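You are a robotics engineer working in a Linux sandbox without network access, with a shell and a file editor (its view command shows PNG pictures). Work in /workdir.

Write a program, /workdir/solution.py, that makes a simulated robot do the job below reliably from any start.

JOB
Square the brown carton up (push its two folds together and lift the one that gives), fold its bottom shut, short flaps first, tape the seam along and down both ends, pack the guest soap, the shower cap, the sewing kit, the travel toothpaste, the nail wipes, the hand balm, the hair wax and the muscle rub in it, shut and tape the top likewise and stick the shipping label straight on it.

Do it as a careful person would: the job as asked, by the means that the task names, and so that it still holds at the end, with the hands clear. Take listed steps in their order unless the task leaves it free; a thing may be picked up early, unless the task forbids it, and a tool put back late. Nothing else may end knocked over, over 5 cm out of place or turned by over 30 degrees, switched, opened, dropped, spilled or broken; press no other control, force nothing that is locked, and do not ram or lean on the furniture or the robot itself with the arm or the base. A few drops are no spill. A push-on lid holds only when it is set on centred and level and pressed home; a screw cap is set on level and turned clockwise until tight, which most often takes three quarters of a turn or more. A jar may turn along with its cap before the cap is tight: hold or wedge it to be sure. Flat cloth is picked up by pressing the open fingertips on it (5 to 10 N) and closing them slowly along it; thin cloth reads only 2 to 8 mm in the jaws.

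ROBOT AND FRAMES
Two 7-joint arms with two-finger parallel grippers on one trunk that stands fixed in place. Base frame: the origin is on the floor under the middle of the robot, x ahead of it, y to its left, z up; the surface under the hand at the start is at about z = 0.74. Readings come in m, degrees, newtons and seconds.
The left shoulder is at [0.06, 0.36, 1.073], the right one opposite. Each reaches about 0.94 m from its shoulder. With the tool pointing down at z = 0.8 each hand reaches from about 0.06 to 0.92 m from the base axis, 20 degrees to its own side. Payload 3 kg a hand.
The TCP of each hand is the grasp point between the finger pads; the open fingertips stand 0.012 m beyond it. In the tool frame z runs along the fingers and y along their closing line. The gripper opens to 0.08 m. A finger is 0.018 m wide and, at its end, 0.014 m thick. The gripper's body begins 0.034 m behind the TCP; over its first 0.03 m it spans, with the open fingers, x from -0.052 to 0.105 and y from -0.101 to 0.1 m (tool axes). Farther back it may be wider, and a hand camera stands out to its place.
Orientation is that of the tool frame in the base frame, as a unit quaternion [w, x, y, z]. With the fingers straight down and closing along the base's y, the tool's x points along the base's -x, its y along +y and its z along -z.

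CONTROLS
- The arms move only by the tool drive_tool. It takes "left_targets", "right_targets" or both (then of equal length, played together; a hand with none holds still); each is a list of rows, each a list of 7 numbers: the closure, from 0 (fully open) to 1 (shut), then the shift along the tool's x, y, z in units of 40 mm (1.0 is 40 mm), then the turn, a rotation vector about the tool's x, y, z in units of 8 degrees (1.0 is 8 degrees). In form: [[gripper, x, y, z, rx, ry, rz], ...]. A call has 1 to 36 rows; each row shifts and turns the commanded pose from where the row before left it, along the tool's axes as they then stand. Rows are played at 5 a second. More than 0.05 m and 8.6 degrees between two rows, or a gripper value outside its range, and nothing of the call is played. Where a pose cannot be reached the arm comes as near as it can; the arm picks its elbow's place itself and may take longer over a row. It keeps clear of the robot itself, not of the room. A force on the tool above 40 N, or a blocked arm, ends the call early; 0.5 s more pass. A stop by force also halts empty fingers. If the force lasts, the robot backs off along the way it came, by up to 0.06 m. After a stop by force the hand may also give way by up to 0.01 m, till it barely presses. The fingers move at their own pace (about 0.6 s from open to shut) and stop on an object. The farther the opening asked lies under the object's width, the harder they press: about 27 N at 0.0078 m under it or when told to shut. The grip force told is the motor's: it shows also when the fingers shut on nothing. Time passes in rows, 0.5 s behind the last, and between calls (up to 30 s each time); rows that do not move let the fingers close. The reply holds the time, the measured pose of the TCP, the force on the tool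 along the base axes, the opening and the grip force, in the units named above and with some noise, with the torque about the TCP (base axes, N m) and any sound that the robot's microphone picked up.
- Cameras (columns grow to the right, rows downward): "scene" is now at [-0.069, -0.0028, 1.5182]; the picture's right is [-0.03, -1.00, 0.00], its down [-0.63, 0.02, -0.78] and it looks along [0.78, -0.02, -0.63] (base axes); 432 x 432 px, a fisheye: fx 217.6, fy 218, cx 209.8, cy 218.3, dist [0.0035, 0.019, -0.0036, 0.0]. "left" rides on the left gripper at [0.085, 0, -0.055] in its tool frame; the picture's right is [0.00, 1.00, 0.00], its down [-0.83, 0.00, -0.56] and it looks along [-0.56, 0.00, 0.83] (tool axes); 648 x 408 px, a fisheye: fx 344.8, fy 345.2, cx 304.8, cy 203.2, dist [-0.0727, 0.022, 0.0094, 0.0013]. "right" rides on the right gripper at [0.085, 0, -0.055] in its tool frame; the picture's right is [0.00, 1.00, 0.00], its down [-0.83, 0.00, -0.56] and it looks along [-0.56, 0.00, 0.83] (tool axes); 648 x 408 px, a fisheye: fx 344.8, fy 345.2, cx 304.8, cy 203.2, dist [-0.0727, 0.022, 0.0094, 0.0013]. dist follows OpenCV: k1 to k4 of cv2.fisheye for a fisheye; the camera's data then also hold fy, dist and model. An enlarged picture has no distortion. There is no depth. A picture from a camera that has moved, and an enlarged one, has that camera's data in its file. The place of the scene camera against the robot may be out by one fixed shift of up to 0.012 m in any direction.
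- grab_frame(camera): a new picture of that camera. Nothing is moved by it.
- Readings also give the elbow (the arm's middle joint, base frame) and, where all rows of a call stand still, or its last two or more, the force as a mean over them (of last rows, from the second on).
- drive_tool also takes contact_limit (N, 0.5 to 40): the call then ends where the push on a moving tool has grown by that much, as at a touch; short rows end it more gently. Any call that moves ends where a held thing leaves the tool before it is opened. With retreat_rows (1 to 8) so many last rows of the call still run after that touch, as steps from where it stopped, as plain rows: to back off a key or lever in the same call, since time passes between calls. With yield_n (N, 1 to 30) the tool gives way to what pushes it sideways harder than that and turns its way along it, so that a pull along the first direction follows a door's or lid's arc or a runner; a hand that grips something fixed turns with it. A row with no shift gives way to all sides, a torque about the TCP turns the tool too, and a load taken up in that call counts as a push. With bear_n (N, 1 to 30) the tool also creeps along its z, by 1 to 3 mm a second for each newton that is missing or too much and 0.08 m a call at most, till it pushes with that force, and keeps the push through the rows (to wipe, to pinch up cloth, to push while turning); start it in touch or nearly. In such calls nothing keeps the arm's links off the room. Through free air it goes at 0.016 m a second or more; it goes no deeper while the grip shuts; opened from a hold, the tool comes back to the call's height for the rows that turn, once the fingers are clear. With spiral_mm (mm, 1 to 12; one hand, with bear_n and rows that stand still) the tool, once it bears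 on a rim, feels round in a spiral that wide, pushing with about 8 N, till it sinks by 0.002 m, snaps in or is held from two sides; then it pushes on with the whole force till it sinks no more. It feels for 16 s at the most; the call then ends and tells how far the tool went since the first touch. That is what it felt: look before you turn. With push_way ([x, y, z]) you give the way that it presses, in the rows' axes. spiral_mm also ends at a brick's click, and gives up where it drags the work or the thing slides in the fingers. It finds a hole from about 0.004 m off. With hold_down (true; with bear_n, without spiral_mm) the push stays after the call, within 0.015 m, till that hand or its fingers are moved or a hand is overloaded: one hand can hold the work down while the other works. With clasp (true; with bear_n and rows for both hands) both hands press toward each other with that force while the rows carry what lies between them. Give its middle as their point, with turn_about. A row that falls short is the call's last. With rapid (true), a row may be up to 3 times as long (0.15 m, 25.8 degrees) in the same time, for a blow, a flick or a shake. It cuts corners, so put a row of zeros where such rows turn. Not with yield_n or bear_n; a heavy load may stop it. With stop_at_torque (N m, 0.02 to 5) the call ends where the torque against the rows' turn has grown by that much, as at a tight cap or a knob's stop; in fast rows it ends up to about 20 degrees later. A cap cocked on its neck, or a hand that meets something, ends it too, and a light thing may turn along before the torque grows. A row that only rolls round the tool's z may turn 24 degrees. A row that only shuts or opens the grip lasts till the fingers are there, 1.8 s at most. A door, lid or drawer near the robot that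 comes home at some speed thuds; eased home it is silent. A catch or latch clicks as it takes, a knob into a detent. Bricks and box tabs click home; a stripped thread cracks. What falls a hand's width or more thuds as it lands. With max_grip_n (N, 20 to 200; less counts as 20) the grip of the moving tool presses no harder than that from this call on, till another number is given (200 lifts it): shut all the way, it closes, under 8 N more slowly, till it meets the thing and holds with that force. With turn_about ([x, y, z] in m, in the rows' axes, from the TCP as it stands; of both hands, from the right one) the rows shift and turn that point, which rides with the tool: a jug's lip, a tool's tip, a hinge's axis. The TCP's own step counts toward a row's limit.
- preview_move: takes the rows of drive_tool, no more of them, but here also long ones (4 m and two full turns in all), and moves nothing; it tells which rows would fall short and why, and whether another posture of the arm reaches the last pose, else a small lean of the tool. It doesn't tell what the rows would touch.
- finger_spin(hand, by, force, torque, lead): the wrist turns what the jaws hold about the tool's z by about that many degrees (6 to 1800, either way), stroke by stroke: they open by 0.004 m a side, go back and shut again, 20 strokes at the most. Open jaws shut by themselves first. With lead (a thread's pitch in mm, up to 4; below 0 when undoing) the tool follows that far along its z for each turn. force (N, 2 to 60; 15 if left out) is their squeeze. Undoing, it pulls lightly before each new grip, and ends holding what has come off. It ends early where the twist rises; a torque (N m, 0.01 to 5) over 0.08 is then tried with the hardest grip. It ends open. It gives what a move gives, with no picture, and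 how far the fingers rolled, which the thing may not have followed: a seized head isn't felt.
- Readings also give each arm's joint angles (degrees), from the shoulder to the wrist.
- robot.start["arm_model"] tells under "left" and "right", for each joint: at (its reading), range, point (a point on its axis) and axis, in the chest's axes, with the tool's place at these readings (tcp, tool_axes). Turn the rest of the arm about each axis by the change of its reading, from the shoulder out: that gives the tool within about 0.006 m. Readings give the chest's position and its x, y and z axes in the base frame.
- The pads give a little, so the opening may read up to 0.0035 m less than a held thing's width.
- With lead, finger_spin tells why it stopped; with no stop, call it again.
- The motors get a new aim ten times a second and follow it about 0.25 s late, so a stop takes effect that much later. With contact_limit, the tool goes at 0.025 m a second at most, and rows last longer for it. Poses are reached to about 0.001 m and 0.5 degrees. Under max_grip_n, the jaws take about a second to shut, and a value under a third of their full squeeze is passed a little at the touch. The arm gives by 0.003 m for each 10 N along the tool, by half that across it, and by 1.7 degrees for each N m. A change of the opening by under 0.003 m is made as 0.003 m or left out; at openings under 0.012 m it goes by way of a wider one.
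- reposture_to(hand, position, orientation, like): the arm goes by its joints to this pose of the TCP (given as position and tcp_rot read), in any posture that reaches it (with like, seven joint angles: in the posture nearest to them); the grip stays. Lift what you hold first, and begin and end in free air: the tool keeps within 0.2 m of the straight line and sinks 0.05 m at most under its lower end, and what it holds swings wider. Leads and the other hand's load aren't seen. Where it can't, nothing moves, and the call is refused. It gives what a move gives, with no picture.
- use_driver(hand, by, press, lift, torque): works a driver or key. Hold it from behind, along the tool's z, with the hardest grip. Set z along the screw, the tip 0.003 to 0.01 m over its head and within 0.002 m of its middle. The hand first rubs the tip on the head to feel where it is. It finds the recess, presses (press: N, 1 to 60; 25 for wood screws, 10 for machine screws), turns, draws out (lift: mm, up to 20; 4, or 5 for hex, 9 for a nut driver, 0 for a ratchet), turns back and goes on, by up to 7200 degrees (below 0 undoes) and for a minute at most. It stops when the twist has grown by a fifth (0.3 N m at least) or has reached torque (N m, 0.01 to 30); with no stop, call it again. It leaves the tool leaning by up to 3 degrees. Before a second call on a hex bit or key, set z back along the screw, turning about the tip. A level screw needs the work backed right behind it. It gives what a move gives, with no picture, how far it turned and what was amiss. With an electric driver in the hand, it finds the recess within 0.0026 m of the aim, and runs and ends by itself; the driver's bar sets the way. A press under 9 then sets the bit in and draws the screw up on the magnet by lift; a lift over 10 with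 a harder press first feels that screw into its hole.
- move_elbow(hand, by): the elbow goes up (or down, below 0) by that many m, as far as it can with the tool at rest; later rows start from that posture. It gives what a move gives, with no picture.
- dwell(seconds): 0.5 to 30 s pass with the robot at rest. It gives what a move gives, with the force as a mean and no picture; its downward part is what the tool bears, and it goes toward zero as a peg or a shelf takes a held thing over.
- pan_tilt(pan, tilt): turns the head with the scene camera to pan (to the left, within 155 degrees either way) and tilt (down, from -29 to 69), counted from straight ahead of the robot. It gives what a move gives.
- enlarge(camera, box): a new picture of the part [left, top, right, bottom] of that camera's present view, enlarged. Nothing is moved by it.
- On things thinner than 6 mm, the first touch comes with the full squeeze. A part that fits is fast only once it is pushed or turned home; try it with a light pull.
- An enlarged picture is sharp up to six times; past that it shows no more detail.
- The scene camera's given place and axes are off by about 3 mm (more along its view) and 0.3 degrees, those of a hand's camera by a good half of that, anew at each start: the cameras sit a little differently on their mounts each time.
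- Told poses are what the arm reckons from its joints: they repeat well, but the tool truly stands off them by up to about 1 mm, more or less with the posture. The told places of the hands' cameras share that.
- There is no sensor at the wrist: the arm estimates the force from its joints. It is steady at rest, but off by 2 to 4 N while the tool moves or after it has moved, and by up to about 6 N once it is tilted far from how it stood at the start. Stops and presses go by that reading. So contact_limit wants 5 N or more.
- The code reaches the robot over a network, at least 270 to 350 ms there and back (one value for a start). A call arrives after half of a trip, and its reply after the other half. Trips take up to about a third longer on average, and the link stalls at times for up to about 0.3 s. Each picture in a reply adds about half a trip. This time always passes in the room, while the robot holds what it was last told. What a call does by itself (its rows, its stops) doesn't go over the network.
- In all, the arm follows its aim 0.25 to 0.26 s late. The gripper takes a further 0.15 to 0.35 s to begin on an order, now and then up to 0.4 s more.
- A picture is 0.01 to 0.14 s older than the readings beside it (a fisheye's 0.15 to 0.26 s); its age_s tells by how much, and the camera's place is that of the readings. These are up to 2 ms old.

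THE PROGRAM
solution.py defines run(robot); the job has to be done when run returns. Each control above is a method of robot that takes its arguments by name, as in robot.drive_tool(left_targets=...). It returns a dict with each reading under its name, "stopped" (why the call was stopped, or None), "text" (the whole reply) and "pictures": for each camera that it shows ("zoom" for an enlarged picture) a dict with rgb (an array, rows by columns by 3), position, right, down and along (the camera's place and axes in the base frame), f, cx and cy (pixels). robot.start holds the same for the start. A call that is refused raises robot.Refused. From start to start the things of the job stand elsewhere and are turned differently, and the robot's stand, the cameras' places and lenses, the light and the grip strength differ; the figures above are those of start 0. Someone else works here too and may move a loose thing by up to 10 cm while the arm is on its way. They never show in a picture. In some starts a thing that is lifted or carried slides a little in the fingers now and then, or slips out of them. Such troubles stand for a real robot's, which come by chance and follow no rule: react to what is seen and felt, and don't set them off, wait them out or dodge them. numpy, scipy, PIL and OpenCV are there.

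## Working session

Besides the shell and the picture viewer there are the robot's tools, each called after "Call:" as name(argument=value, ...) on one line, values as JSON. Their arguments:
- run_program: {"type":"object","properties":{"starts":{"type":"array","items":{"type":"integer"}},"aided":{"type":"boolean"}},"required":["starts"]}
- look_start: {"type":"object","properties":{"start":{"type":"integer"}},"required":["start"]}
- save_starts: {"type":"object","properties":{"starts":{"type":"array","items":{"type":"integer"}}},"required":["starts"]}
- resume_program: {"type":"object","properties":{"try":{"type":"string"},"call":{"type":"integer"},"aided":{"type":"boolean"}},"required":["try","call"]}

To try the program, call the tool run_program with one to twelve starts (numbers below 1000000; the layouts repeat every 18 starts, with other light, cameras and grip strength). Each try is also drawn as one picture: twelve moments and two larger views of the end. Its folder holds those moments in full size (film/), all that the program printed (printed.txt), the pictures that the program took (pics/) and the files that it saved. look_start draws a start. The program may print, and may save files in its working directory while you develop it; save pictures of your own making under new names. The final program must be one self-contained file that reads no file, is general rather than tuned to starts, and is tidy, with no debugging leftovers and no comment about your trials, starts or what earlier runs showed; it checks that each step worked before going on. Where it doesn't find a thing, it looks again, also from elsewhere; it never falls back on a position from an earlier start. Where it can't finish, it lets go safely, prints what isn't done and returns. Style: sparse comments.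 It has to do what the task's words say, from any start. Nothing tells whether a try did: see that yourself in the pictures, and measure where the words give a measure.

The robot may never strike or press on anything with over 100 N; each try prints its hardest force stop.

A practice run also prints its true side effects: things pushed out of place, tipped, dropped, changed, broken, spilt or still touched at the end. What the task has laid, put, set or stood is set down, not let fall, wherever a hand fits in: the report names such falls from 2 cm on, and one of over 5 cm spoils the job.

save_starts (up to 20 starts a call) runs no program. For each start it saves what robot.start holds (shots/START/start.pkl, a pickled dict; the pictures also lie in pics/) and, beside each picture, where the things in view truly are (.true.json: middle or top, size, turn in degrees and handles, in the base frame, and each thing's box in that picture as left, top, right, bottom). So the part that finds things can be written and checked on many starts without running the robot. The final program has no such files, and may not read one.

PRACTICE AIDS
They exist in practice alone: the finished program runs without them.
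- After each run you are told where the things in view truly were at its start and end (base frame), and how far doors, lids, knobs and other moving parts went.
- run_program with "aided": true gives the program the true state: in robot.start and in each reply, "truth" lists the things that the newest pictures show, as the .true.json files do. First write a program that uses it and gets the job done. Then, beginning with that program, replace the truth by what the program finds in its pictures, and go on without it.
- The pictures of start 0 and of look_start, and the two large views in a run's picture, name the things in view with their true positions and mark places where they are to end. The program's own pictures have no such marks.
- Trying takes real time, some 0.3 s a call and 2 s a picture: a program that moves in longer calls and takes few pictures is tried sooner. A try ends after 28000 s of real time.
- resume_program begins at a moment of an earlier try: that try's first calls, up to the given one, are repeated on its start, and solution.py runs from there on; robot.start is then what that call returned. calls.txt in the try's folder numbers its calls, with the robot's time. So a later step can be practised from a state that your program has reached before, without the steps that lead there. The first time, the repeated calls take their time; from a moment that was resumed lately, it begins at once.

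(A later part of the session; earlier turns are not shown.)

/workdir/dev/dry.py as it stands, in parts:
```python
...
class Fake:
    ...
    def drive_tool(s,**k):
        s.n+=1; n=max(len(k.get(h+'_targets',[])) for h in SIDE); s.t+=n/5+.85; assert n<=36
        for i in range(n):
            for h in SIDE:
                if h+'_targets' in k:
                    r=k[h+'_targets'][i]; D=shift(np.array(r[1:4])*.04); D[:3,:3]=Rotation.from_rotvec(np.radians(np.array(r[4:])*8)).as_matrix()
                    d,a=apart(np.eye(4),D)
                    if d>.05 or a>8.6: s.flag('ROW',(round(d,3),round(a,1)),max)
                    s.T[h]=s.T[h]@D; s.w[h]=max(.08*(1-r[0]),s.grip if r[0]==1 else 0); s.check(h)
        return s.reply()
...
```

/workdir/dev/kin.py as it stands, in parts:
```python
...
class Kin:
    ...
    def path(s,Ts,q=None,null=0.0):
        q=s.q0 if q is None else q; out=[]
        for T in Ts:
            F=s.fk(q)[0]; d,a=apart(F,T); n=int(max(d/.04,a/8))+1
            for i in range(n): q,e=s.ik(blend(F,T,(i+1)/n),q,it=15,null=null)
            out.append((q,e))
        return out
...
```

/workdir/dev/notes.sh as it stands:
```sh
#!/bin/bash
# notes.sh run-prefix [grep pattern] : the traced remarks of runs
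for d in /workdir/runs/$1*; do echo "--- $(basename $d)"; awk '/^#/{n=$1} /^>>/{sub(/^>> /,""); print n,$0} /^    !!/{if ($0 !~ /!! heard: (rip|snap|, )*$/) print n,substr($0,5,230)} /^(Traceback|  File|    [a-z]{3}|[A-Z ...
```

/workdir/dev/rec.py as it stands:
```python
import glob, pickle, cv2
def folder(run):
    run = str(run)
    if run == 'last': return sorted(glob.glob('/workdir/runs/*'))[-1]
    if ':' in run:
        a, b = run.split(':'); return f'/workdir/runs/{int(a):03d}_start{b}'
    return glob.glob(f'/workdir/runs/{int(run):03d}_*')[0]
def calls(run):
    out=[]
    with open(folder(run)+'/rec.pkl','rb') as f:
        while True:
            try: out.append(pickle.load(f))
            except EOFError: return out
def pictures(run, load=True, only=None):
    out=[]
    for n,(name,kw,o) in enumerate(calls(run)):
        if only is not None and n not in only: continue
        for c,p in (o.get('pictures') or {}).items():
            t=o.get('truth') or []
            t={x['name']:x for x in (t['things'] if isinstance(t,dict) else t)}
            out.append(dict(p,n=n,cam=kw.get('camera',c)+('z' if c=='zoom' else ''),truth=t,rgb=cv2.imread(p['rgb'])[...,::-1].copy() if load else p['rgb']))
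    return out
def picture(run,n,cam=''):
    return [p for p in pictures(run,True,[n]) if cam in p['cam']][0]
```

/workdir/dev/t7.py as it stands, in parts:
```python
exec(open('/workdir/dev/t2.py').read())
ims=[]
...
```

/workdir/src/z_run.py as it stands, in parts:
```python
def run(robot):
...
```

Call:
run_program(starts=[36,50,37,38], aided=true)

```text
start 36: the program ran to its end; ended at 894 s after 374 calls; force stops 0; side effects: parcel label is still touched; guest soap was let fall 5 cm into its place; shower cap was let fall 3 cm into its place; sewing kit was let fall 3 cm into its place; hand balm was let fall 2 cm into its place; hair wax was let fall 4 cm into its place; picture: runs/050_start36/film.png
truly, at the start (base frame, m): brown carton middle [0.705, -0.065, 0.742], turned -90.0 degrees; guest soap middle [0.743, 0.089, 0.753], turned -78.0 degrees; brown carton inside top [0.66, -0.065, 0.818], turned -90.0 degrees; shower cap middle [0.892, 0.056, 0.752], turned -82.0 degrees; sewing kit middle [0.665, 0.206, 0.751], turned -174.0 degrees; travel toothpaste middle [0.646, 0.279, 0.753], turned -151.0 degrees; nail wipes middle [0.892, 0.207, 0.755], turned -92.0 degrees; hand balm middle [0.542, 0.24, 0.758], turned 175.0 degrees; hair wax middle [0.739, 0.333, 0.758], turned 73.0 degrees; muscle rub middle [0.878, -0.027, 0.758], turned 172.0 degrees; shipping label middle [0.795, -0.555, 0.815], turned -90.0 degrees; brown carton back bottom flap middle [0.616, -0.215, 0.751], turned to 0.0 degrees (shut 90.0, open 0.0); brown carton back wall middle [0.705, -0.215, 0.751], turned to 178.0 degrees (shut 90.0, open 0.0); brown carton front bottom flap middle [0.616, -0.065, 0.742], turned to 0.0 degrees (shut 90.0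, open 0.0); red tape gun middle [0.719, -0.421, 0.769], turned 2.0 degrees; brown carton left bottom flap middle [0.62, -0.03, 0.748], turned to 0.0 degrees (shut 90.0, open 0.0)
truly, at the end (base frame, m): brown carton middle [0.639, 0.076, 0.792], turned 1.0 degrees; shipping label middle [0.755, -0.579, 0.951], turned 0.0 degrees; label feeder middle [0.821, -0.555, 0.777], turned -90.0 degrees; red tape gun middle [0.72, -0.419, 0.769], turned 2.0 degrees; brown carton front top flap middle [0.64, 0.038, 0.843], turned to 90.3 degrees (shut 90.0, open 0.0); brown carton left top flap middle [0.569, 0.0, 0.839], turned to 90.0 degrees (shut 90.0, open 0.0); brown carton left wall middle [0.531, -0.002, 0.792], turned to 87.8 degrees (shut 90.0, open 0.0); brown carton back top flap middle [0.646, -0.039, 0.843], turned to 90.1 degrees (shut 90.0, open 0.0)
truly, parts that move: brown carton back bottom flap turns from 90 (shut) to 0 (open) degrees: 0 at the start, 0 to 90.3 on the way, 89.9 at the end; brown carton back wall turns from 90 (shut) to 0 (open) degrees: 178 at the start, 45 to 178 on the way, 92.2 at the end; brown carton front bottom flap turns from 90 (shut) to 0 (open) degrees: 0 at the start, -0.7 to 90.3 on the way, 90.1 at the end; brown carton left bottom flap turns from 90 (shut) to 0 (open) degrees: 0 at the start, 0 to 164.7 on the way, 89.7 at the end; brown carton back top flap turns from 90 (shut) to 0 (open) degrees: 0 at the start, -139.5 to 90.3 on the way, 90.1 at the end; brown carton left wall turns from 90 (shut) to 0 (open) degrees: 2 at the start, 2 to 135 on the way, 87.8 at the end; brown carton left top flap turns from 90 (shut) to 0 (open) degrees: 0 at the start, 0 to 109 on the way, 90 at the end; brown carton right bottom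 flap turns from 90 (shut) to 0 (open) degrees: -0 at the start, -0 to 162.1 on the way, 89.8 at the end
Stopped because the label is not where it was. Not done: sticking the label on

start 50: the program ran to its end; ended at 690 s after 319 calls; force stops 0; side effects: none; picture: runs/050_start50/film.png
truly, at the start (base frame, m): brown carton middle [0.662, -0.034, 0.742], turned -84.0 degrees; guest soap middle [0.663, 0.153, 0.753], turned -131.0 degrees; brown carton inside top [0.618, -0.038, 0.818], turned -84.0 degrees; shower cap middle [0.609, 0.262, 0.752], turned 168.0 degrees; sewing kit middle [0.708, 0.286, 0.751], turned -170.0 degrees; travel toothpaste middle [0.856, 0.126, 0.753], turned -102.0 degrees; nail wipes middle [0.943, 0.252, 0.755], turned 122.0 degrees; hand balm middle [0.762, 0.188, 0.758], turned 153.0 degrees; hair wax middle [0.854, 0.035, 0.758], turned -90.0 degrees; muscle rub middle [0.829, 0.349, 0.758], turned 151.0 degrees; shipping label middle [0.677, -0.53, 0.815], turned -75.0 degrees; brown carton back bottom flap middle [0.588, -0.192, 0.751], turned to 0.0 degrees (shut 90.0, open 0.0); brown carton front bottom flap middle [0.574, -0.043, 0.742], turned to 0.0 degrees (shut 90.0, open 0.0); brown carton left bottom flap middle [0.574, -0.007, 0.748], turned to 0.0 degrees (shut 90.0, open 0.0); brown carton back wall middle [0.677, -0.183, 0.751], turned to 178.0 degrees (shut 90.0, open 0.0); brown carton left wall middle [0.659, 0.001, 0.748], turned to 2.0 degrees (shut 90.0, open 0.0)
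truly, at the end (base frame, m): brown carton middle [0.669, 0.126, 0.866], turned 159.0 degrees; guest soap middle [0.824, 0.248, 0.753], turned -120.0 degrees; brown carton inside top [0.642, 0.055, 0.911], turned 159.0 degrees; shower cap middle [0.603, 0.275, 0.752], turned -180.0 degrees; sewing kit middle [0.708, 0.286, 0.751], turned -170.0 degrees; travel toothpaste middle [0.626, 0.374, 0.753], turned -120.0 degrees; nail wipes middle [0.687, 0.448, 0.755], turned 150.0 degrees; hand balm middle [0.703, 0.359, 0.758], turned 151.0 degrees; hair wax middle [0.794, 0.411, 0.758], turned -65.0 degrees; muscle rub middle [0.829, 0.349, 0.758], turned 151.0 degrees; shipping label middle [0.677, -0.53, 0.815], turned -75.0 degrees; brown carton right bottom flap middle [0.571, 0.08, 0.914], turned to 88.4 degrees (shut 90.0, open 0.0); brown carton front bottom flap middle [0.658, 0.098, 0.94], turned to 53.3 degrees (shut 90.0, open 0.0); brown carton right wall middle [0.535, 0.095, 0.866], turned to 88.2 degrees (shut 90.0, open 0.0); brown carton back bottom flap middle [0.621, 0.013, 0.94], turned to 53.1 degrees (shut 90.0, open 0.0); brown carton left bottom flap middle [0.709, 0.03, 0.914], turned to 88.5 degrees (shut 90.0, open 0.0)
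truly, parts that move: brown carton back bottom flap turns from 90 (shut) to 0 (open) degrees: 0 at the start, 0 to 90.3 on the way, 53.1 at the end; brown carton front bottom flap turns from 90 (shut) to 0 (open) degrees: 0 at the start, -0.7 to 90.4 on the way, 53.3 at the end; brown carton left bottom flap turns from 90 (shut) to 0 (open) degrees: 0 at the start, 0 to 162.2 on the way, 88.5 at the end; brown carton back wall turns from 90 (shut) to 0 (open) degrees: 178 at the start, 45 to 178 on the way, 91.8 at the end; brown carton left wall turns from 90 (shut) to 0 (open) degrees: 2 at the start, 2 to 135 on the way, 89.3 at the end; brown carton back top flap turns from 90 (shut) to 0 (open) degrees: 0 at the start, 0 to 0 on the way, 0 at the end; brown carton left top flap turns from 90 (shut) to 0 (open) degrees: 0 at the start, 0 to 0 on the way, 0 at the end; brown carton front top flap turns from 90 (shut) to 0 (open) degrees: 0 at the start, 0 to 0 on the way, 0 at the end
Stopped because the tape does not hold the flaps. Not done: taping the bottom, turning it over, spreading the top flaps, packing the goods, folding the short top flaps, shutting and taping the top, sticking the label on

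start 37: the program ran to its end; ended at 380 s after 189 calls; force stops 0; side effects: none; picture: runs/050_start37/film.png
truly, at the start (base frame, m): brown carton middle [0.693, -0.145, 0.742], turned -102.0 degrees; guest soap middle [0.783, 0.245, 0.753], turned 73.0 degrees; brown carton inside top [0.649, -0.136, 0.818], turned -102.0 degrees; shower cap middle [0.918, 0.187, 0.752], turned 21.0 degrees; sewing kit middle [0.901, -0.077, 0.751], turned 90.0 degrees; travel toothpaste middle [0.854, 0.038, 0.753], turned -40.0 degrees; nail wipes middle [0.757, 0.091, 0.755], turned 106.0 degrees; hand balm middle [0.657, 0.27, 0.758], turned 173.0 degrees; hair wax middle [0.552, 0.036, 0.758], turned -171.0 degrees; muscle rub middle [0.639, 0.138, 0.758], turned 149.0 degrees; shipping label middle [0.772, -0.654, 0.815], turned -67.0 degrees; brown carton back bottom flap middle [0.576, -0.274, 0.751], turned to 0.0 degrees (shut 90.0, open 0.0); brown carton right bottom flap middle [0.572, -0.309, 0.744], turned to -0.0 degrees (shut 90.0, open 0.0); brown carton back wall middle [0.663, -0.292, 0.751], turned to 178.0 degrees (shut 90.0, open 0.0); brown carton front bottom flap middle [0.606, -0.127, 0.742], turned to 0.0 degrees (shut 90.0, open 0.0); brown carton back top flap middle [0.75, -0.31, 0.751], turned to 0.0 degrees (shut 90.0, open 0.0)
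truly, at the end (base frame, m): guest soap middle [0.788, 0.236, 0.753], turned 90.0 degrees; brown carton inside top [0.602, 0.034, 0.818], turned -90.0 degrees; shower cap middle [0.675, 0.4, 0.752], turned 0.0 degrees; sewing kit middle [0.75, -0.35, 0.751], turned 90.0 degrees; travel toothpaste middle [0.815, 0.413, 0.753], turned 0.0 degrees; nail wipes middle [0.839, 0.322, 0.755], turned 120.0 degrees; hand balm middle [0.652, 0.298, 0.758], turned -168.0 degrees; hair wax middle [0.577, 0.311, 0.758], turned -161.0 degrees; muscle rub middle [0.715, 0.323, 0.758], turned 179.0 degrees; shipping label middle [0.772, -0.654, 0.815], turned -67.0 degrees; brown carton left wall middle [0.646, 0.069, 0.748], turned to 2.0 degrees (shut 90.0, open 0.0); brown carton back wall middle [0.645, -0.116, 0.751], turned to 178.0 degrees (shut 90.0, open 0.0); brown carton left bottom flap middle [0.561, 0.07, 0.748], turned to 0.0 degrees (shut 90.0, open 0.0); brown carton left top flap middle [0.731, 0.069, 0.748], turned to 0.0 degrees (shut 90.0, open 0.0); brown carton back top flap middle [0.734, -0.116, 0.751], turned to 0.0 degrees (shut 90.0, open 0.0); brown carton back bottom flap middle [0.557, -0.115, 0.751], turned to 0.0 degrees (shut 90.0, open 0.0)
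truly, parts that move: brown carton back bottom flap turns from 90 (shut) to 0 (open) degrees: 0 at the start, 0 to 0 on the way, 0 at the end; brown carton right bottom flap turns from 90 (shut) to 0 (open) degrees: -0 at the start, -0 to 0.1 on the way, 0.1 at the end; brown carton back wall turns from 90 (shut) to 0 (open) degrees: 178 at the start, 178 to 178 on the way, 178 at the end; brown carton front bottom flap turns from 90 (shut) to 0 (open) degrees: 0 at the start, 0 to 0.2 on the way, 0.2 at the end; brown carton back top flap turns from 90 (shut) to 0 (open) degrees: 0 at the start, 0 to 0 on the way, 0 at the end; brown carton left wall turns from 90 (shut) to 0 (open) degrees: 2 at the start, 2 to 2 on the way, 2 at the end; brown carton left bottom flap turns from 90 (shut) to 0 (open) degrees: 0 at the start, 0 to 0 on the way, 0 at the end; brown carton left top flap turns from 90 (shut) to 0 (open) degrees: 0 at the start, 0 to 0 on the way, 0 at the end
Stopped because a pose is out of reach. Not done: squaring the carton up, standing it on end, folding the short bottom flaps, turning it seam forward, folding the long bottom flaps, taping the bottom, turning it over, spreading the top flaps, packing the goods, folding the short top flaps, shutting and taping the top, sticking the label on

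start 38: the program ran to its end; ended at 915 s after 392 calls; force stops 3, the hardest at 59 N; side effects: guest soap was let fall 4 cm into its place; shower cap was let fall 4 cm into its place; sewing kit was let fall 4 cm into its place; hand balm was let fall 3 cm into its place; hair wax was let fall 4 cm into its place; muscle rub was let fall 2 cm into its place; picture: runs/050_start38/film.png
truly, at the start (base frame, m): guest soap middle [0.647, 0.246, 0.753], turned -34.0 degrees; brown carton inside top [0.641, -0.004, 0.818], turned -102.0 degrees; shower cap middle [0.902, 0.102, 0.752], turned -12.0 degrees; sewing kit middle [0.846, -0.164, 0.751], turned -95.0 degrees; travel toothpaste middle [0.589, 0.382, 0.753], turned -54.0 degrees; nail wipes middle [0.843, 0.24, 0.755], turned 135.0 degrees; hand balm middle [0.568, 0.293, 0.758], turned -8.0 degrees; hair wax middle [0.806, 0.32, 0.758], turned -136.0 degrees; muscle rub middle [0.78, 0.158, 0.758], turned -116.0 degrees; shipping label middle [0.77, -0.518, 0.815], turned -89.0 degrees; brown carton back bottom flap middle [0.567, -0.142, 0.751], turned to 0.0 degrees (shut 90.0, open 0.0); brown carton back wall middle [0.654, -0.16, 0.751], turned to 178.0 degrees (shut 90.0, open 0.0); brown carton right bottom flap middle [0.563, -0.177, 0.744], turned to -0.0 degrees (shut 90.0, open 0.0); brown carton back top flap middle [0.741, -0.179, 0.751], turned to 0.0 degrees (shut 90.0, open 0.0); brown carton front bottom flap middle [0.598, 0.005, 0.742], turned to 0.0 degrees (shut 90.0, open 0.0); brown carton left bottom flap middle [0.609, 0.038, 0.748], turned to 0.0 degrees (shut 90.0, open 0.0)
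truly, at the end (base frame, m): brown carton middle [0.622, 0.101, 0.792], turned 2.0 degrees; travel toothpaste middle [0.679, 0.0, 0.784], turned 2.0 degrees; hand balm middle [0.682, 0.05, 0.765], turned 50.0 degrees; shipping label middle [0.77, -0.518, 0.815], turned -89.0 degrees; brown carton front top flap middle [0.622, 0.08, 0.875], turned to 33.4 degrees (shut 90.0, open 0.0); brown carton back top flap middle [0.63, -0.032, 0.875], turned to 32.2 degrees (shut 90.0, open 0.0); brown carton right top flap middle [0.7, 0.025, 0.841], turned to 87.2 degrees (shut 90.0, open 0.0); brown carton left top flap middle [0.552, 0.023, 0.841], turned to 87.3 degrees (shut 90.0, open 0.0); brown carton back wall middle [0.63, -0.053, 0.792], turned to 91.6 degrees (shut 90.0, open 0.0); brown carton right wall middle [0.738, 0.027, 0.792], turned to 88.4 degrees (shut 90.0, open 0.0); brown carton left wall middle [0.514, 0.02, 0.792], turned to 88.4 degrees (shut 90.0, open 0.0); brown carton front bottom flap middle [0.623, 0.063, 0.742], turned to 90.0 degrees (shut 90.0, open 0.0); brown carton back bottom flap middle [0.629, -0.015, 0.742], turned to 90.0 degrees (shut 90.0, open 0.0); red tape gun middle [0.734, -0.355, 0.769], turned -2.0 degrees
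truly, parts that move: brown carton back bottom flap turns from 90 (shut) to 0 (open) degrees: 0 at the start, 0 to 90.4 on the way, 90 at the end; brown carton back wall turns from 90 (shut) to 0 (open) degrees: 178 at the start, 45 to 178 on the way, 91.6 at the end; brown carton right bottom flap turns from 90 (shut) to 0 (open) degrees: -0 at the start, -0 to 163.4 on the way, 89.7 at the end; brown carton back top flap turns from 90 (shut) to 0 (open) degrees: 0 at the start, -140.4 to 90.3 on the way, 32.2 at the end; brown carton front bottom flap turns from 90 (shut) to 0 (open) degrees: 0 at the start, -0.9 to 90.4 on the way, 90 at the end; brown carton left bottom flap turns from 90 (shut) to 0 (open) degrees: 0 at the start, 0 to 164 on the way, 89.7 at the end; brown carton front top flap turns from 90 (shut) to 0 (open) degrees: 0 at the start, -139.3 to 90.3 on the way, 33.4 at the end; brown carton left wall turns from 90 (shut) to 0 (open) degrees: 2 at the start, 2 to 135 on the way, 88.4 at the end
Stopped because stopped in row 4 (left hand): the force on the tool passed its limit at 59 N (the readings are from after the stop); the commanded pose is now the measured one. Not done: shutting and taping the top, sticking the label on
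```

```bash
cd /workdir && dev/notes.sh 050_start36 | cut -c1-200; dev/notes.sh 050_start37 | cut -c1-200
```

```text
--- 050_start36
#6 goods soap(-0.3 -1.8 0.0)  cap(-2.3 -1.2 1.0)  kit(-2.5 -1.3 -0.8) aste(-0.5 -2.7 1.2) ipes(-2.3 -1.2 1.4) balm(-2.0 -3.0 -0.0)  wax(-1.5 -2.5 -0.0)  rub(-0.5 -0.5 -0.0)
#6 survey gun (0.7 2.5 -0.3) label (-2.3 2.0 0.0) flat (-2.5 -0.6 0.4) 0 spot [0.645 0.   ]
#6 == make_room t=6.1
#11 at hand balm left lean 0 (-2.0 0.4 -0.0)
#20 at travel toothpaste left lean 0 (-0.1 -1.4 -0.1)
#29 at sewing kit left lean 0 (-1.1 -1.4 -0.6)
#38 at guest soap left lean 0 (-1.6 0.5 -0.4)
#48 at muscle rub right lean 40 (2.0 1.4 -0.0)
#58 at nail wipes left lean 20 (-1.5 -1.4 1.2)
#63 == slide_flat t=143.4
#70 tube [0.6472 0.0328] 0.2 none 0 true [2.0]
#75 at shower cap left lean 40 (1.0 -0.2 0.6)
#82 at shower cap left lean 25 (-1.7 -1.4 -0.2)
#87 == bend_open t=202.8
#97 tube [0.6497 0.0255] 0.1 (-0.3 -0.5 0.1) 76 true [76.3]
#97 == stand_up t=231.7
#107 carton [0.6627 0.0003] 90.6 (45.3 3.8 0.6) z=0.879 [-8.  2. 32.  2.] true {l: 0, r: 0, f: 0}
#107 == fold_short_bottom t=258.4
#115 carton [0.663 0.   ] 90.6 (45.0 4.5 0.6) z=0.879 [85. 85. -1.  2.] true {f: 0, r: 86, l: 88}
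#115 == straighten t=272.1
#125 carton [ 0.642 -0.001] -1.2 (-0.5 -0.5 -1.2) z=0.866 [85. 85. -1.  1.] true {b: 0, f: 0, r: 86}
#125 == fold_long_bottom t=296.0
#133 carton [ 0.6422 -0.001 ] -1.2 (-0.3 0.5 -0.2) z=0.866 [78. 76. 43. 43.] true {b: 43, f: 42, r: 88}
#133 == shut_bottom t=313.7
#137 == tape t=322.2
#142 gun none
#168 carton [0.6418 0.0015] -1.2 (-1.2 -1.0 -0.2) z=0.866 [90. 90. 86. 90.] true {f: 90, b: 90, r: 90}
#168 == turn_over t=400.7
#184 carton [0.6445 0.    ] -1.0 (-0.5 0.0 1.0) z=0.792 [-1. -1.  2.  0.] true {b: 0, f: 1, l: 0}
#184 == straighten t=443.0
#184 == splay t=443.0
#192 carton [0.6432 0.0005] -0.1 (0.2 0.5 0.9) z=0.792 [  2.   1. -73. -73.] true {f: -73, b: -73, l: 0}
#192 == pack t=462.0
#192 == put_in guest soap t=462.0
#197 at guest soap left lean 0 (-1.5 -1.5 -0.2)
#203 == put_in shower cap t=489.9
#207 at shower cap left lean 0 (-1.4 -0.3 0.6)
#213 == put_in sewing kit t=514.9
#217 at sewing kit left lean 0 (-1.8 -2.1 -0.2)
#223 == put_in travel toothpaste t=541.5
#227 at travel toothpaste left lean 0 (0.3 -1.5 -0.4)
#233 == put_in nail wipes t=569.9
#237 at nail wipes left lean 0 (0.0 1.5 -0.8)
#243 == put_in hand balm t=595.4
#247 at hand balm left lean 0 (-2.0 -1.0 -0.0)
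#253 == put_in hair wax t=620.6
#257 at hair wax left lean 0 (-2.0 -0.5 -0.0)
#259 !! heard: thud | stopped in row 9 (left hand): the held thing left the tool; the commanded pose is now the measured one
#259 TROUBLE in put_in stopped in row 9 (left hand): the held thing left the tool; the commanded pose is now the measured one
TROUBLE in put_in stopped in row 9 (left hand): the held thing left the tool; the commanded pose is now the measured one
#259 == let_go t=633.0
#261 == look_again t=635.1
#267 goods  wax(-1.5 -3.0 -0.0)  rub(-1.0 0.5 -0.0)
#270 carton [0.6422 0.    ] -0.1 (-0.8 0.0 0.9) z=0.792 [  4.   1. -73. -73.] true {f: -73, b: -73, l: 0}
#270 == pack t=646.1
#270 == put_in hair wax t=646.1
#275 at hair wax left lean 0 (-2.5 -0.4 -0.0)
#281 == put_in muscle rub t=672.8
#286 at muscle rub right lean 0 (-1.9 1.6 -0.0)
#295 carton [0.6427 0.0003] -0.1 (-0.3 0.2 0.9) z=0.792 [  4.   1. -73. -72.] true {f: -73, b: -73, l: 0}
#295 == fold_short_top t=708.7
#305 carton [ 0.6412 -0.0015] -0.9 (-1.8 -0.5 1.1) z=0.792 [ 55.  55. -73. -72.] true {b: -73, f: -73, l: 57}
#305 == shut_top t=729.3
#319 == tape t=767.0
#324 gun none
#350 carton [ 0.6417 -0.0005] 1.4 (-0.8 0.0 0.4) z=0.792 [90. 90. 90. 88.] true {f: 90, b: 90, l: 90}
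#350 == stick_label t=846.1
#357 TROUBLE in stick_label it found no way there; nothing moved
TROUBLE in stick_label it found no way there; nothing moved
#357 == let_go t=866.2
#360 == look_again t=869.0
#363 carton [ 0.6422 -0.001 ] 1.2 (-0.3 -0.5 0.2) z=0.792 [90. 90. 90. 88.] true {f: 90, b: 90, l: 90}
#363 == stick_label t=873.9
#365 TROUBLE in stick_label the label is not where it was
TROUBLE in stick_label the label is not where it was
#365 == let_go t=878.9
#367 == look_again t=881.9
#370 carton [ 0.6422 -0.0013] 1.2 (-0.3 -0.7 0.2) z=0.792 [90. 90. 90. 88.] true {f: 90, b: 90, l: 90}
#370 == stick_label t=885.6
#372 TROUBLE in stick_label the label is not where it was
TROUBLE in stick_label the label is not where it was
#372 == let_go t=890.6
#374 END t= 893.6
END t= 893.6
--- 050_start37
#6 goods soap(-1.5 0.0 0.9)  cap(-2.5 0.5 -1.1)  kit(2.0 1.5 -1.1) aste(-0.8 1.2 0.6) ipes(0.3 1.5 0.5) balm(-2.0 -0.0 0.0)  wax(-1.0 0.5 -0.0)  rub(-1.3 0.0 0.0)
#6 survey gun (1.7 2.0 -0.1) label (0.8 2.5 -0.3) flat (-1.7 -0.0 0.9) 0 spot [0.645 0.   ]
#6 == make_room t=6.2
#11 at hair wax left lean 0 (-1.2 2.9 -0.0)
#20 at muscle rub left lean 0 (-1.8 1.5 0.0)
#29 at hand balm left lean 0 (-1.8 2.1 0.0)
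#31 !! stopped in row 4 (left hand): the held thing left the tool; the commanded pose is now the measured one
#31 TROUBLE in make_room stopped in row 4 (left hand): the held thing left the tool; the commanded pose is now the measured one
TROUBLE in make_room stopped in row 4 (left hand): the held thing left the tool; the commanded pose is now the measured one
#31 == let_go t=60.2
#33 == look_again t=62.9
#39 goods soap(-1.5 0.3 0.9)  cap(-3.0 -0.7 -3.0)  kit(1.0 2.0 0.0) aste(-1.0 1.0 1.0) ipes(0.0 1.2 0.1) balm(-1.3 -0.3 -0.0)  wax(-3.0 0.0 -0.0)  rub(-1.5 1.5 0.0)
#42 tube [ 0.6913 -0.1456] -10.9 (-1.7 -0.6 1.1) 0 true [2.0]
#42 == make_room t=75.0
#47 at hair wax left lean 0 (-1.1 0.9 -0.0)
#54 TROUBLE in approach the hand balm is not where it was
TROUBLE in approach the hand balm is not where it was
#54 == let_go t=98.4
#56 == look_again t=102.0
#62 goods soap(-1.5 -0.5 1.6)  cap(-2.5 -0.2 2.2)  kit(2.0 1.0 0.0) aste(-1.0 1.7 0.4) ipes(0.3 1.8 0.3) balm(-2.8 1.0 0.0)  wax(-3.0 -0.5 -0.0)  rub(-1.5 1.2 -0.0)
#65 tube [ 0.6919 -0.1453] -11.1 (-1.1 -0.3 0.9) 0 true [2.0]
#65 == make_room t=114.1
#70 at hand balm left lean 0 (-2.3 2.1 0.0)
#79 at nail wipes left lean 0 (-0.7 2.8 0.9)
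#88 at guest soap left lean 0 (0.2 2.3 0.1)
#97 at travel toothpaste left lean 25 (-2.2 1.6 0.1)
#106 at shower cap left lean 40 (0.6 0.8 -0.2)
#109 !! left hand out of reach, approached as far as the arm can: row 4 (row 4: joint 6 at its end (1 is at the shoulder); short by 0.004 m and 0.0 degrees)
#111 == slide_flat t=212.9
#118 tube [0.6456 0.0337] 0.2 none 0 true [2.0]
#123 at sewing kit right lean 45 (1.0 -1.0 -0.2)
#128 TROUBLE in approach the sewing kit is not where it was
TROUBLE in approach the sewing kit is not where it was
#128 == let_go t=258.9
#130 == look_again t=262.7
#136 goods soap(-1.8 0.0 0.2)  cap(-3.0 0.7 -0.2)  kit(2.5 1.0 0.0) aste(-2.5 0.5 1.7) ipes(-1.8 2.0 1.1) balm(-2.0 0.3 0.0)  wax(-3.0 0.5 0.0)  rub(32.3 22.0 -0.0)
#139 tube [0.6456 0.0337] 0.3 none 0 true [2.0]
#139 == make_room t=274.6
#144 at hand balm left lean 0 (-2.0 2.3 0.0)
#154 at sewing kit right lean 35 (-0.1 -1.9 -0.8)
#159 == bend_open t=320.2
#161 !! left hand out of reach, approached as far as the arm can: row 4 (row 4: joint 1, 7 at its end (1 is at the shoulder); short by 0.011 m and 1.0 degrees)
#161 TROUBLE in bend_open a pose is out of reach
TROUBLE in bend_open a pose is out of reach
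#161 == let_go t=330.2
#163 == look_again t=333.6
#169 goods soap(-1.3 0.5 -0.4)  cap(-2.8 1.5 2.2)  kit(0.5 1.0 0.4) aste(-3.5 1.0 1.1) ipes(-2.2 2.0 -0.0) balm(-1.5 1.0 -0.0)  wax(-3.2 0.2 -0.0)  rub(18.5 24.5 0.0)
#172 tube [0.6453 0.0337] 0.0 none 0 true [2.0]
#172 == bend_open t=346.8
#174 !! left hand out of reach, approached as far as the arm can: row 1 (row 1: joint 1, 7 at its end (1 is at the shoulder); short by 0.007 m and 1.0 degrees)
#174 TROUBLE in bend_open a pose is out of reach
TROUBLE in bend_open a pose is out of reach
#174 == let_go t=353.4
#176 == look_again t=357.0
#182 goods soap(-1.5 0.3 -0.2)  cap(-3.0 0.2 0.4)  kit(0.0 1.2 0.0) aste(-3.5 0.5 0.8) ipes(-2.3 2.0 1.5) balm(-2.0 0.5 0.0)  wax(-3.2 -0.0 -0.0)  rub(19.5 21.5 -0.0)
#185 tube [0.6453 0.0344] 0.1 none 0 true [2.0]
#185 == bend_open t=369.8
#187 !! left hand out of reach, approached as far as the arm can: row 1 (row 1: joint 1, 7 at its end (1 is at the shoulder); short by 0.007 m and 1.0 degrees)
#187 TROUBLE in bend_open a pose is out of reach
TROUBLE in bend_open a pose is out of reach
#187 == let_go t=376.5
#189 END t= 379.9
END t= 379.9
```

```bash
cd /workdir && dev/notes.sh 050_start50 | grep -v " at " | cut -c1-170; dev/notes.sh 050_start38 | grep -v -E " at |put_in" | cut -c1-200
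```

```text
--- 050_start50
#6 goods soap(-3.0 -2.5 -1.0)  cap(-2.8 -2.5 0.0)  kit(-3.0 -1.5 0.5) aste(-2.0 -3.0 0.0) ipes(-2.2 -3.5 -0.5) balm(-3.5 -2.5 -0.0)  wax(-4.0 -2.5 -0.0)  rub(-3.2 -3.0 0.
#6 survey gun (-0.0 -1.0 -1.0) label (-1.0 -1.0 0.4) flat (-3.3 -3.2 -0.1) 0 spot [0.645 0.   ]
#6 == make_room t=5.9
#43 == slide_flat t=89.1
#50 tube [0.6447 0.0356] 0.6 none 0 true [2.0]
#83 == bend_open t=174.7
#93 tube [0.6512 0.0255] -0.5 (-2.8 -1.5 -0.5) 76 true [76.7]
#93 == stand_up t=206.2
#103 carton [ 0.661  -0.0023] 90.0 (41.5 0.2 0.0) z=0.879 [ 2. -3.  7.  3.] true {r: 0, l: 0, f: 0}
#103 == fold_short_bottom t=232.1
#111 carton [ 0.6615 -0.0053] 90.0 (42.0 -0.7 -1.0) z=0.879 [85. 85. -2.  2.] true {f: 0, r: 86, l: 86}
#111 == straighten t=245.4
#121 carton [ 0.643  -0.0037] -0.9 (-3.0 -2.7 -0.9) z=0.866 [85. 85.  0.  2.] true {b: 0, f: 0, r: 86}
#121 == fold_long_bottom t=268.6
#129 carton [ 0.6447 -0.0063] -1.4 (-1.3 -1.7 -0.4) z=0.866 [90. 76. 43. 43.] true {b: 42, f: 41, r: 88}
#129 == shut_bottom t=285.9
#133 == tape t=293.9
#138 gun none
#168 carton [0.6405 0.0098] -7.8 (-2.0 -2.2 -0.8) z=0.866 [90. 90. 52. 43.] true {f: 53, b: 42, r: 88}
#168 TROUBLE in tape the tape does not hold the flaps
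TROUBLE in tape the tape does not hold the flaps
#168 == let_go t=374.9
#170 == look_again t=378.2
#176 goods soap(-2.0 -3.3 0.6)  cap(-1.5 -2.0 -0.2)  kit(-2.2 -1.5 -0.6) aste(-2.0 -2.5 0.8) ipes(-1.0 -1.0 -0.4) balm(-1.5 -1.0 0.0)  wax(-2.0 -2.7 0.0)  rub(-2.0 -2.2 -
#179 carton [0.6405 0.0098] -7.5 (-2.0 -2.2 -0.5) z=0.866 [90. 90. 52. 43.] true {f: 53, b: 42, r: 88}
#179 == shut_bottom t=390.5
#183 == tape t=398.3
#188 gun none
#217 carton [0.638  0.0198] -10.0 (-2.0 -2.7 0.0) z=0.866 [90. 90. 54. 53.] true {f: 53, r: 89, b: 53}
#217 TROUBLE in tape the tape does not hold the flaps
TROUBLE in tape the tape does not hold the flaps
#217 == let_go t=477.8
#219 == look_again t=481.1
#225 goods soap(-1.5 -3.0 0.0)  cap(-2.0 -1.5 0.0)  kit(-3.0 -1.5 0.5) aste(-2.0 -2.0 0.8) ipes(-1.7 -0.8 -0.8) balm(-2.0 -1.0 -0.0)  wax(-2.0 -2.7 -0.0)  rub(-2.0 -1.7 -
#228 carton [0.6375 0.02  ] -10.0 (-2.5 -2.5 0.0) z=0.866 [90. 90. 54. 53.] true {f: 53, r: 89, b: 53}
#228 == shut_bottom t=492.4
#232 == tape t=500.3
#237 gun none
#268 carton [0.6388 0.038 ] -17.2 (-2.7 -2.5 -1.2) z=0.866 [90. 86. 55. 54.] true {r: 88, f: 53, b: 53}
#268 TROUBLE in tape the tape does not hold the flaps
TROUBLE in tape the tape does not hold the flaps
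#268 == let_go t=581.8
#270 == look_again t=585.1
#276 goods soap(-2.0 -4.0 0.4)  cap(-2.8 -2.0 0.0)  kit(-2.2 -1.5 -0.6) aste(-1.5 -2.0 0.0) ipes(-1.0 -1.5 1.5) balm(-2.0 -1.5 0.0)  wax(-2.0 -3.0 -0.0)  rub(-1.5 -3.0 -0
#279 carton [0.6395 0.0383] -17.2 (-2.0 -2.2 -1.2) z=0.866 [90. 86. 55. 54.] true {f: 53, r: 88, b: 53}
#279 == shut_bottom t=596.8
#283 == tape t=604.4
#288 gun none
#317 carton [0.6373 0.0528] -21.2 (-2.7 -2.2 -0.2) z=0.866 [86. 86. 55. 55.] true {r: 88, f: 53, b: 53}
#317 TROUBLE in tape the tape does not hold the flaps
TROUBLE in tape the tape does not hold the flaps
#317 == let_go t=686.1
#319 END t= 689.4
END t= 689.4
--- 050_start38
#6 goods soap(2.5 2.3 -0.5)  cap(2.3 0.5 0.4)  kit(4.0 -1.0 0.7) aste(2.0 1.5 0.4) ipes(3.0 1.5 1.5) balm(2.0 2.3 -0.0)  wax(3.5 1.0 -0.0)  rub(4.5 0.3 0.0)
#6 survey gun (4.0 -2.1 -1.2) label (1.0 -3.5 -1.0) flat (0.3 0.2 0.3) 2 spot [0.645 0.   ]
#6 == make_room t=6.0
#45 == slide_flat t=95.5
#52 tube [0.6462 0.0341] 0.2 none 0 true [2.0]
#52 == bend_open t=111.1
#62 tube [0.6453 0.0161] 0.0 (4.3 0.1 0.0) 77 true [76.6]
#62 == stand_up t=141.1
#72 carton [0.6665 0.0008] 89.5 (53.0 7.2 -0.5) z=0.879 [-4. -4. -2. -4.] true {r: 0, l: 0, f: 0}
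#72 == fold_short_bottom t=167.4
#80 carton [ 0.666 -0.001] 90.0 (52.5 7.5 0.0) z=0.879 [85. 85.  0. -4.] true {f: 0, l: 87, r: 87}
#80 == straighten t=181.0
#90 carton [0.6465 0.0005] -1.0 (1.5 -0.0 -1.0) z=0.866 [85. 85. -2.  2.] true {b: 0, f: 0, r: 87}
#90 == fold_long_bottom t=204.9
#98 carton [0.6455 0.0005] -1.5 (1.5 -0.0 -0.5) z=0.866 [74. 74. 41. 42.] true {b: 42, f: 42, r: 88}
#98 == shut_bottom t=222.3
#102 == tape t=230.9
#107 gun none
#141 carton [0.644  0.0145] -7.0 (2.0 -0.5 -1.0) z=0.866 [90. 90. 51. 48.] true {f: 53, b: 48, r: 88}
#141 TROUBLE in tape the tape does not hold the flaps
TROUBLE in tape the tape does not hold the flaps
#141 == let_go t=320.7
#143 == look_again t=324.1
#149 goods soap(1.5 1.5 -1.5)  cap(3.2 2.2 -0.2)  kit(1.0 -3.0 -0.8) aste(1.8 2.0 1.3) ipes(2.5 2.0 0.0) balm(2.0 1.8 -0.0)  wax(3.5 0.7 -0.0)  rub(4.5 -0.5 -0.0)
#152 carton [0.644  0.0145] -6.8 (2.0 -0.5 -0.8) z=0.866 [90. 90. 51. 48.] true {f: 53, b: 48, r: 88}
#152 == shut_bottom t=335.4
#156 == tape t=343.7
#161 gun none
#191 carton [0.6448 0.0165] -6.2 (2.8 -0.5 -0.2) z=0.866 [84. 83. 84. 88.] true {r: 90, f: 90, b: 90}
#191 == turn_over t=427.6
#207 carton [ 0.6488 -0.0005] -0.4 (3.3 0.5 0.6) z=0.792 [-1. -4. -1. -1.] true {f: 1, b: 0, l: 1}
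#207 == straighten t=469.1
#207 == splay t=469.1
#215 carton [0.6468 0.    ] 0.0 (4.2 1.0 0.0) z=0.792 [ -1.   0. -74. -76.] true {f: -74, b: -74, l: 1}
#215 == pack t=486.4
#302 carton [0.6458 0.0003] 0.2 (2.8 0.2 0.2) z=0.793 [ -3.  -3. -74. -75.] true {f: -74, b: -74, l: 1}
#302 == fold_short_top t=705.8
#312 carton [ 0.6463 -0.0015] -0.5 (2.3 0.5 0.5) z=0.792 [ 55.  55. -73. -75.] true {b: -74, f: -74, l: 58}
#312 == shut_top t=729.1
#326 == tape t=767.3
#331 gun none
#363 carton [0.6468 0.0008] 1.9 (3.3 -0.8 -0.1) z=0.792 [59. 60. 33. 33.] true {f: 33, b: 33, l: 87, r: 87}
#363 TROUBLE in tape the tape does not hold the flaps
TROUBLE in tape the tape does not hold the flaps
#363 == let_go t=854.7
#365 == look_again t=858.3
#368 carton [0.6468 0.0013] 1.6 (3.3 -0.3 -0.4) z=0.792 [60. 76. 33. 33.] true {f: 33, b: 33, l: 87, r: 87}
#368 == shut_top t=859.7
#371 == let_go t=870.0
#374 == look_again t=876.2
#377 carton [0.6405 0.0355] 1.6 (2.0 -0.0 -0.4) z=0.792 [76. 76. 33. 33.] true {f: 33, l: 87, b: 33, r: 87}
#377 == shut_top t=880.6
#380 == let_go t=890.1
#383 == look_again t=895.4
#386 carton [0.633  0.0295] 1.6 (2.5 -0.5 -0.4) z=0.792 [76. 76. 33. 33.] true {f: 33, l: 87, b: 32, r: 87}
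#386 == shut_top t=899.9
#389 == let_go t=909.3
#392 END t= 914.9
END t= 914.9
```

```bash
cd /workdir && cat > dev/log.sh <<'E'
#!/bin/bash
# log.sh run[:start] [fields, default pF] [from] [to]
python3 - "$1" "${2:-pF}" "${3:-0}" "${4:-99999}" <<'P'
import sys,re
sys.path.insert(0,'/workdir/dev')
from rec import folder
keep=sys.argv[2]; n=0; out=[]
for l in open(folder(sys.argv[1])+'/log.txt'):
    l=l.rstrip()
    if l.startswith('#'):
        n=int(l[1:].split()[0])
    if not int(sys.argv[3])<=n<=int(sys.argv[4]): continue
    if l.startswith('#'):
        hands=[h[0] for h in ('left','right') if h+'_targets' in l] or ['l','r']
        if 'b' in keep: hands=['l','r']
        if keep!='-' and 'enlarge' not in l and 'grab' not in l: out.append(re.sub(r'drive_tool |_targets|eft|ight| t=\S+','',l))
    elif l.startswith('    !!'): out.append(f'  #{n}'+l[3:260])
    elif l.startswith('    '):
        if l[4] in hands and keep!='-':
            f=re.findall(r'(\w)=(\[[^\]]*\]|\S+)',l); out[-1]+=' |'+l[4]+' '+' '.join(k+v.replace(', ',' ').replace('0.','.') for k,v in f if k in keep)
    else: out.append(f'  #{n} '+l.replace("'",''))
print('\n'.join(out))
P
E
dev/log.sh 50:36 pFMw 141 162; echo; dev/log.sh 50:50 pFMw 137 162
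```

```text
#141 r=1 contact_limit=12 |r p[.6777 -.4383 .7721] F[.1 1.7 2.1] M[-.27 .19 .13] w.0554
#142 r=4 |r p[.6778 -.4383 .772] F[-.3 1.2 .9] M[-.44 .16 .07] w.0219
  #142 >> gun none
#143 r=9 |r p[.6605 -.4189 1.0162] F[1.4 1.6 -3.3] M[-.23 .58 -.08] w.0219
#144 r=21 |r p[.8157 -.0078 1.1518] F[2.1 -2.4 -2.7] M[-.12 .04 .43] w.0219
#145 r=6 |r p[.8132 -.0082 1.0374] F[2.5 -.4 -2.3] M[-.1 .25 .31] w.0219
#146 r=7 |r p[.795 -.0081 1.0379] F[7.7 -.2 -2.5] M[-.02 -.68 .35] w.0221
#147 r=16 |r p[.7809 -.0069 1.115] F[2.8 -.7 -1.8] M[-.01 .15 .47] w.0219
  #147 !! heard: rip, rip
#148 r=4 |r p[.7746 -.0065 1.1132] F[2.9 -1.6 5.2] M[-.32 .31 .33] w.0219
  #148 !! heard: rip
#149 r=4 |r p[.749 -.0061 1.1132] F[3.7 -2.4 4.2] M[-.03 .23 .48] w.0219
  #149 !! heard: rip
#150 l=13 |l p[.6444 .0634 .9429] F[-.5 -1.4 -3.2] M[-.28 -.12 -.06] w.0499
#151 l=4 |l p[.6443 .063 .9331] F[-3.8 .6 27.5] M[-.29 .35 .01] w.0501
#152 r=12 |r p[.6588 -.0044 1.1155] F[4.4 -.3 6.1] M[-.02 .16 .47] w.0219
  #152 !! heard: rip, rip
#153 r=15 |r p[.5445 -.0019 1.1163] F[5.7 -1.2 6.1] M[-.17 .01 .71] w.0219
  #153 !! heard: rip, rip, rip
#154 r=16 |r p[.3857 .001 1.0486] F[2.6 -.8 1.3] M[-.15 -.03 .46] w.0219
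#155 r=3 |r p[.3757 .001 1.04] F[4.0 -.2 -1.7] M[-.21 .33 .51] w.0219
#156 r=13 |r p[.3781 .0014 .9743] F[-1.0 -1.2 .9] M[-.44 .75 .5] w.0221
  #156 !! heard: rip, rip
#157 r=14 |r p[.4101 .0003 1.0322] F[1.5 -.4 -3.9] M[-.03 .29 .24] w.0221
#158 r=5 |r p[.4255 .0002 1.0415] F[-3.9 -1.2 -.6] M[-.24 .69 .06] w.0221
  #158 !! heard: snap
#159 r=2 |r p[.3864 .001 1.0604] F[3.0 -.3 -3.0] M[-.04 .23 .4] w.0221
#160 r=17 |r p[.6604 -.4206 1.0169] F[1.1 -.3 -3.3] M[-.14 .43 -.08] w.0219
#161 r=6 |r p[.677 -.4393 .8043] F[1.5 -.4 -2.6] M[-.11 .61 -.13] w.0219
#162 r=7 |r p[.6786 -.4384 .7741] F[1.3 .1 .1] M[-.23 .03 -.03] w.0219

#137 r=1 contact_limit=12 |r p[.668 -.3694 .7726] F[-.8 1.4 2.5] M[-.22 -.21 -.14] w.0554
#138 r=4 |r p[.6683 -.3689 .7738] F[-2.1 1.5 4.4] M[.02 -.18 -.06] w.0235
  #138 >> gun none
#139 r=9 |r p[.6596 -.3514 1.0162] F[-.7 .5 -4.2] M[-.29 .13 -.03] w.022
#140 r=21 |r p[.8163 -.0125 1.1511] F[-.5 -3.4 .1] M[-.81 -.1 -.14] w.022
#141 r=6 |r p[.8162 -.014 1.0377] F[2.0 -5.1 -.6] M[-.86 -.06 .18] w.022
#142 r=7 |r p[.7976 -.0142 1.0383] F[6.0 -3.5 -.4] M[-.73 -.56 .05] w.0223
#143 r=2 |r p[.7961 -.014 1.0384] F[6.4 -4.0 .4] M[-.84 -.47 .03] w.0223
#144 r=16 |r p[.7816 -.0127 1.1159] F[1.4 -4.1 .3] M[-.72 .05 .31] w.022
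#145 r=4 |r p[.7746 -.0125 1.1109] F[.7 -3.5 .3] M[-.74 .07 .16] w.022
#146 r=2 |r p[.7744 -.0128 1.1104] F[1.2 -4.0 6.5] M[-.63 .17 .15] w.022
#147 r=4 |r p[.7496 -.0122 1.1104] F[3.1 -3.1 6.6] M[-.2 .2 .28] w.022
#148 l=13 |l p[.6468 .0588 .9433] F[-.6 2.8 -.3] M[-.27 .18 .15] w.0502
#149 l=4 |l p[.6467 .0577 .9326] F[-4.9 4.2 25.9] M[-.08 .47 .23] w.0502
#150 r=12 |r p[.6622 -.0112 1.111] F[8.5 -2.7 4.0] M[-.32 -1.11 -.33] w.029
#151 r=15 |r p[.5453 -.007 1.1134] F[2.7 -1.9 3.3] M[-.77 -.56 -.08] w.0284
#152 r=16 |r p[.3856 -.0028 1.047] F[-1.7 -4.4 5.9] M[-.84 -.03 .1] w.022
#153 r=3 |r p[.3766 -.0022 1.038] F[3.0 -3.5 .4] M[-.61 .23 .47] w.022
#154 r=13 |r p[.38 -.0019 .9737] F[-1.5 -2.7 .6] M[-.7 .48 .4] w.022
#155 r=14 |r p[.4121 -.0034 1.0315] F[-.8 -2.2 .6] M[-.96 .27 .08] w.022
#156 r=5 |r p[.427 -.0033 1.0403] F[-1.6 -2.8 .0] M[-.6 .22 .03] w.022
#157 r=3 |r p[.4282 -.0035 1.0402] F[-4.4 -2.4 1.3] M[-.65 .44 .19] w.022
#158 r=3 |r p[.4306 -.0031 1.0405] F[-2.5 -3.9 1.6] M[-.77 .41 .36] w.0223
#159 r=2 |r p[.3918 -.0031 1.0577] F[.1 -4.4 -.3] M[-.63 .06 .16] w.0223
#160 r=17 |r p[.6606 -.3513 1.0178] F[-1.2 .9 -2.0] M[-.43 .2 -.07] w.022
#161 r=6 |r p[.668 -.3694 .8159] F[-.7 -1.2 .3] M[-.29 -.48 -.07] w.022
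#162 r=7 |r p[.6683 -.3689 .7852] F[-1.1 -1.6 2.5] M[.12 -.62 -.07] w.022
```

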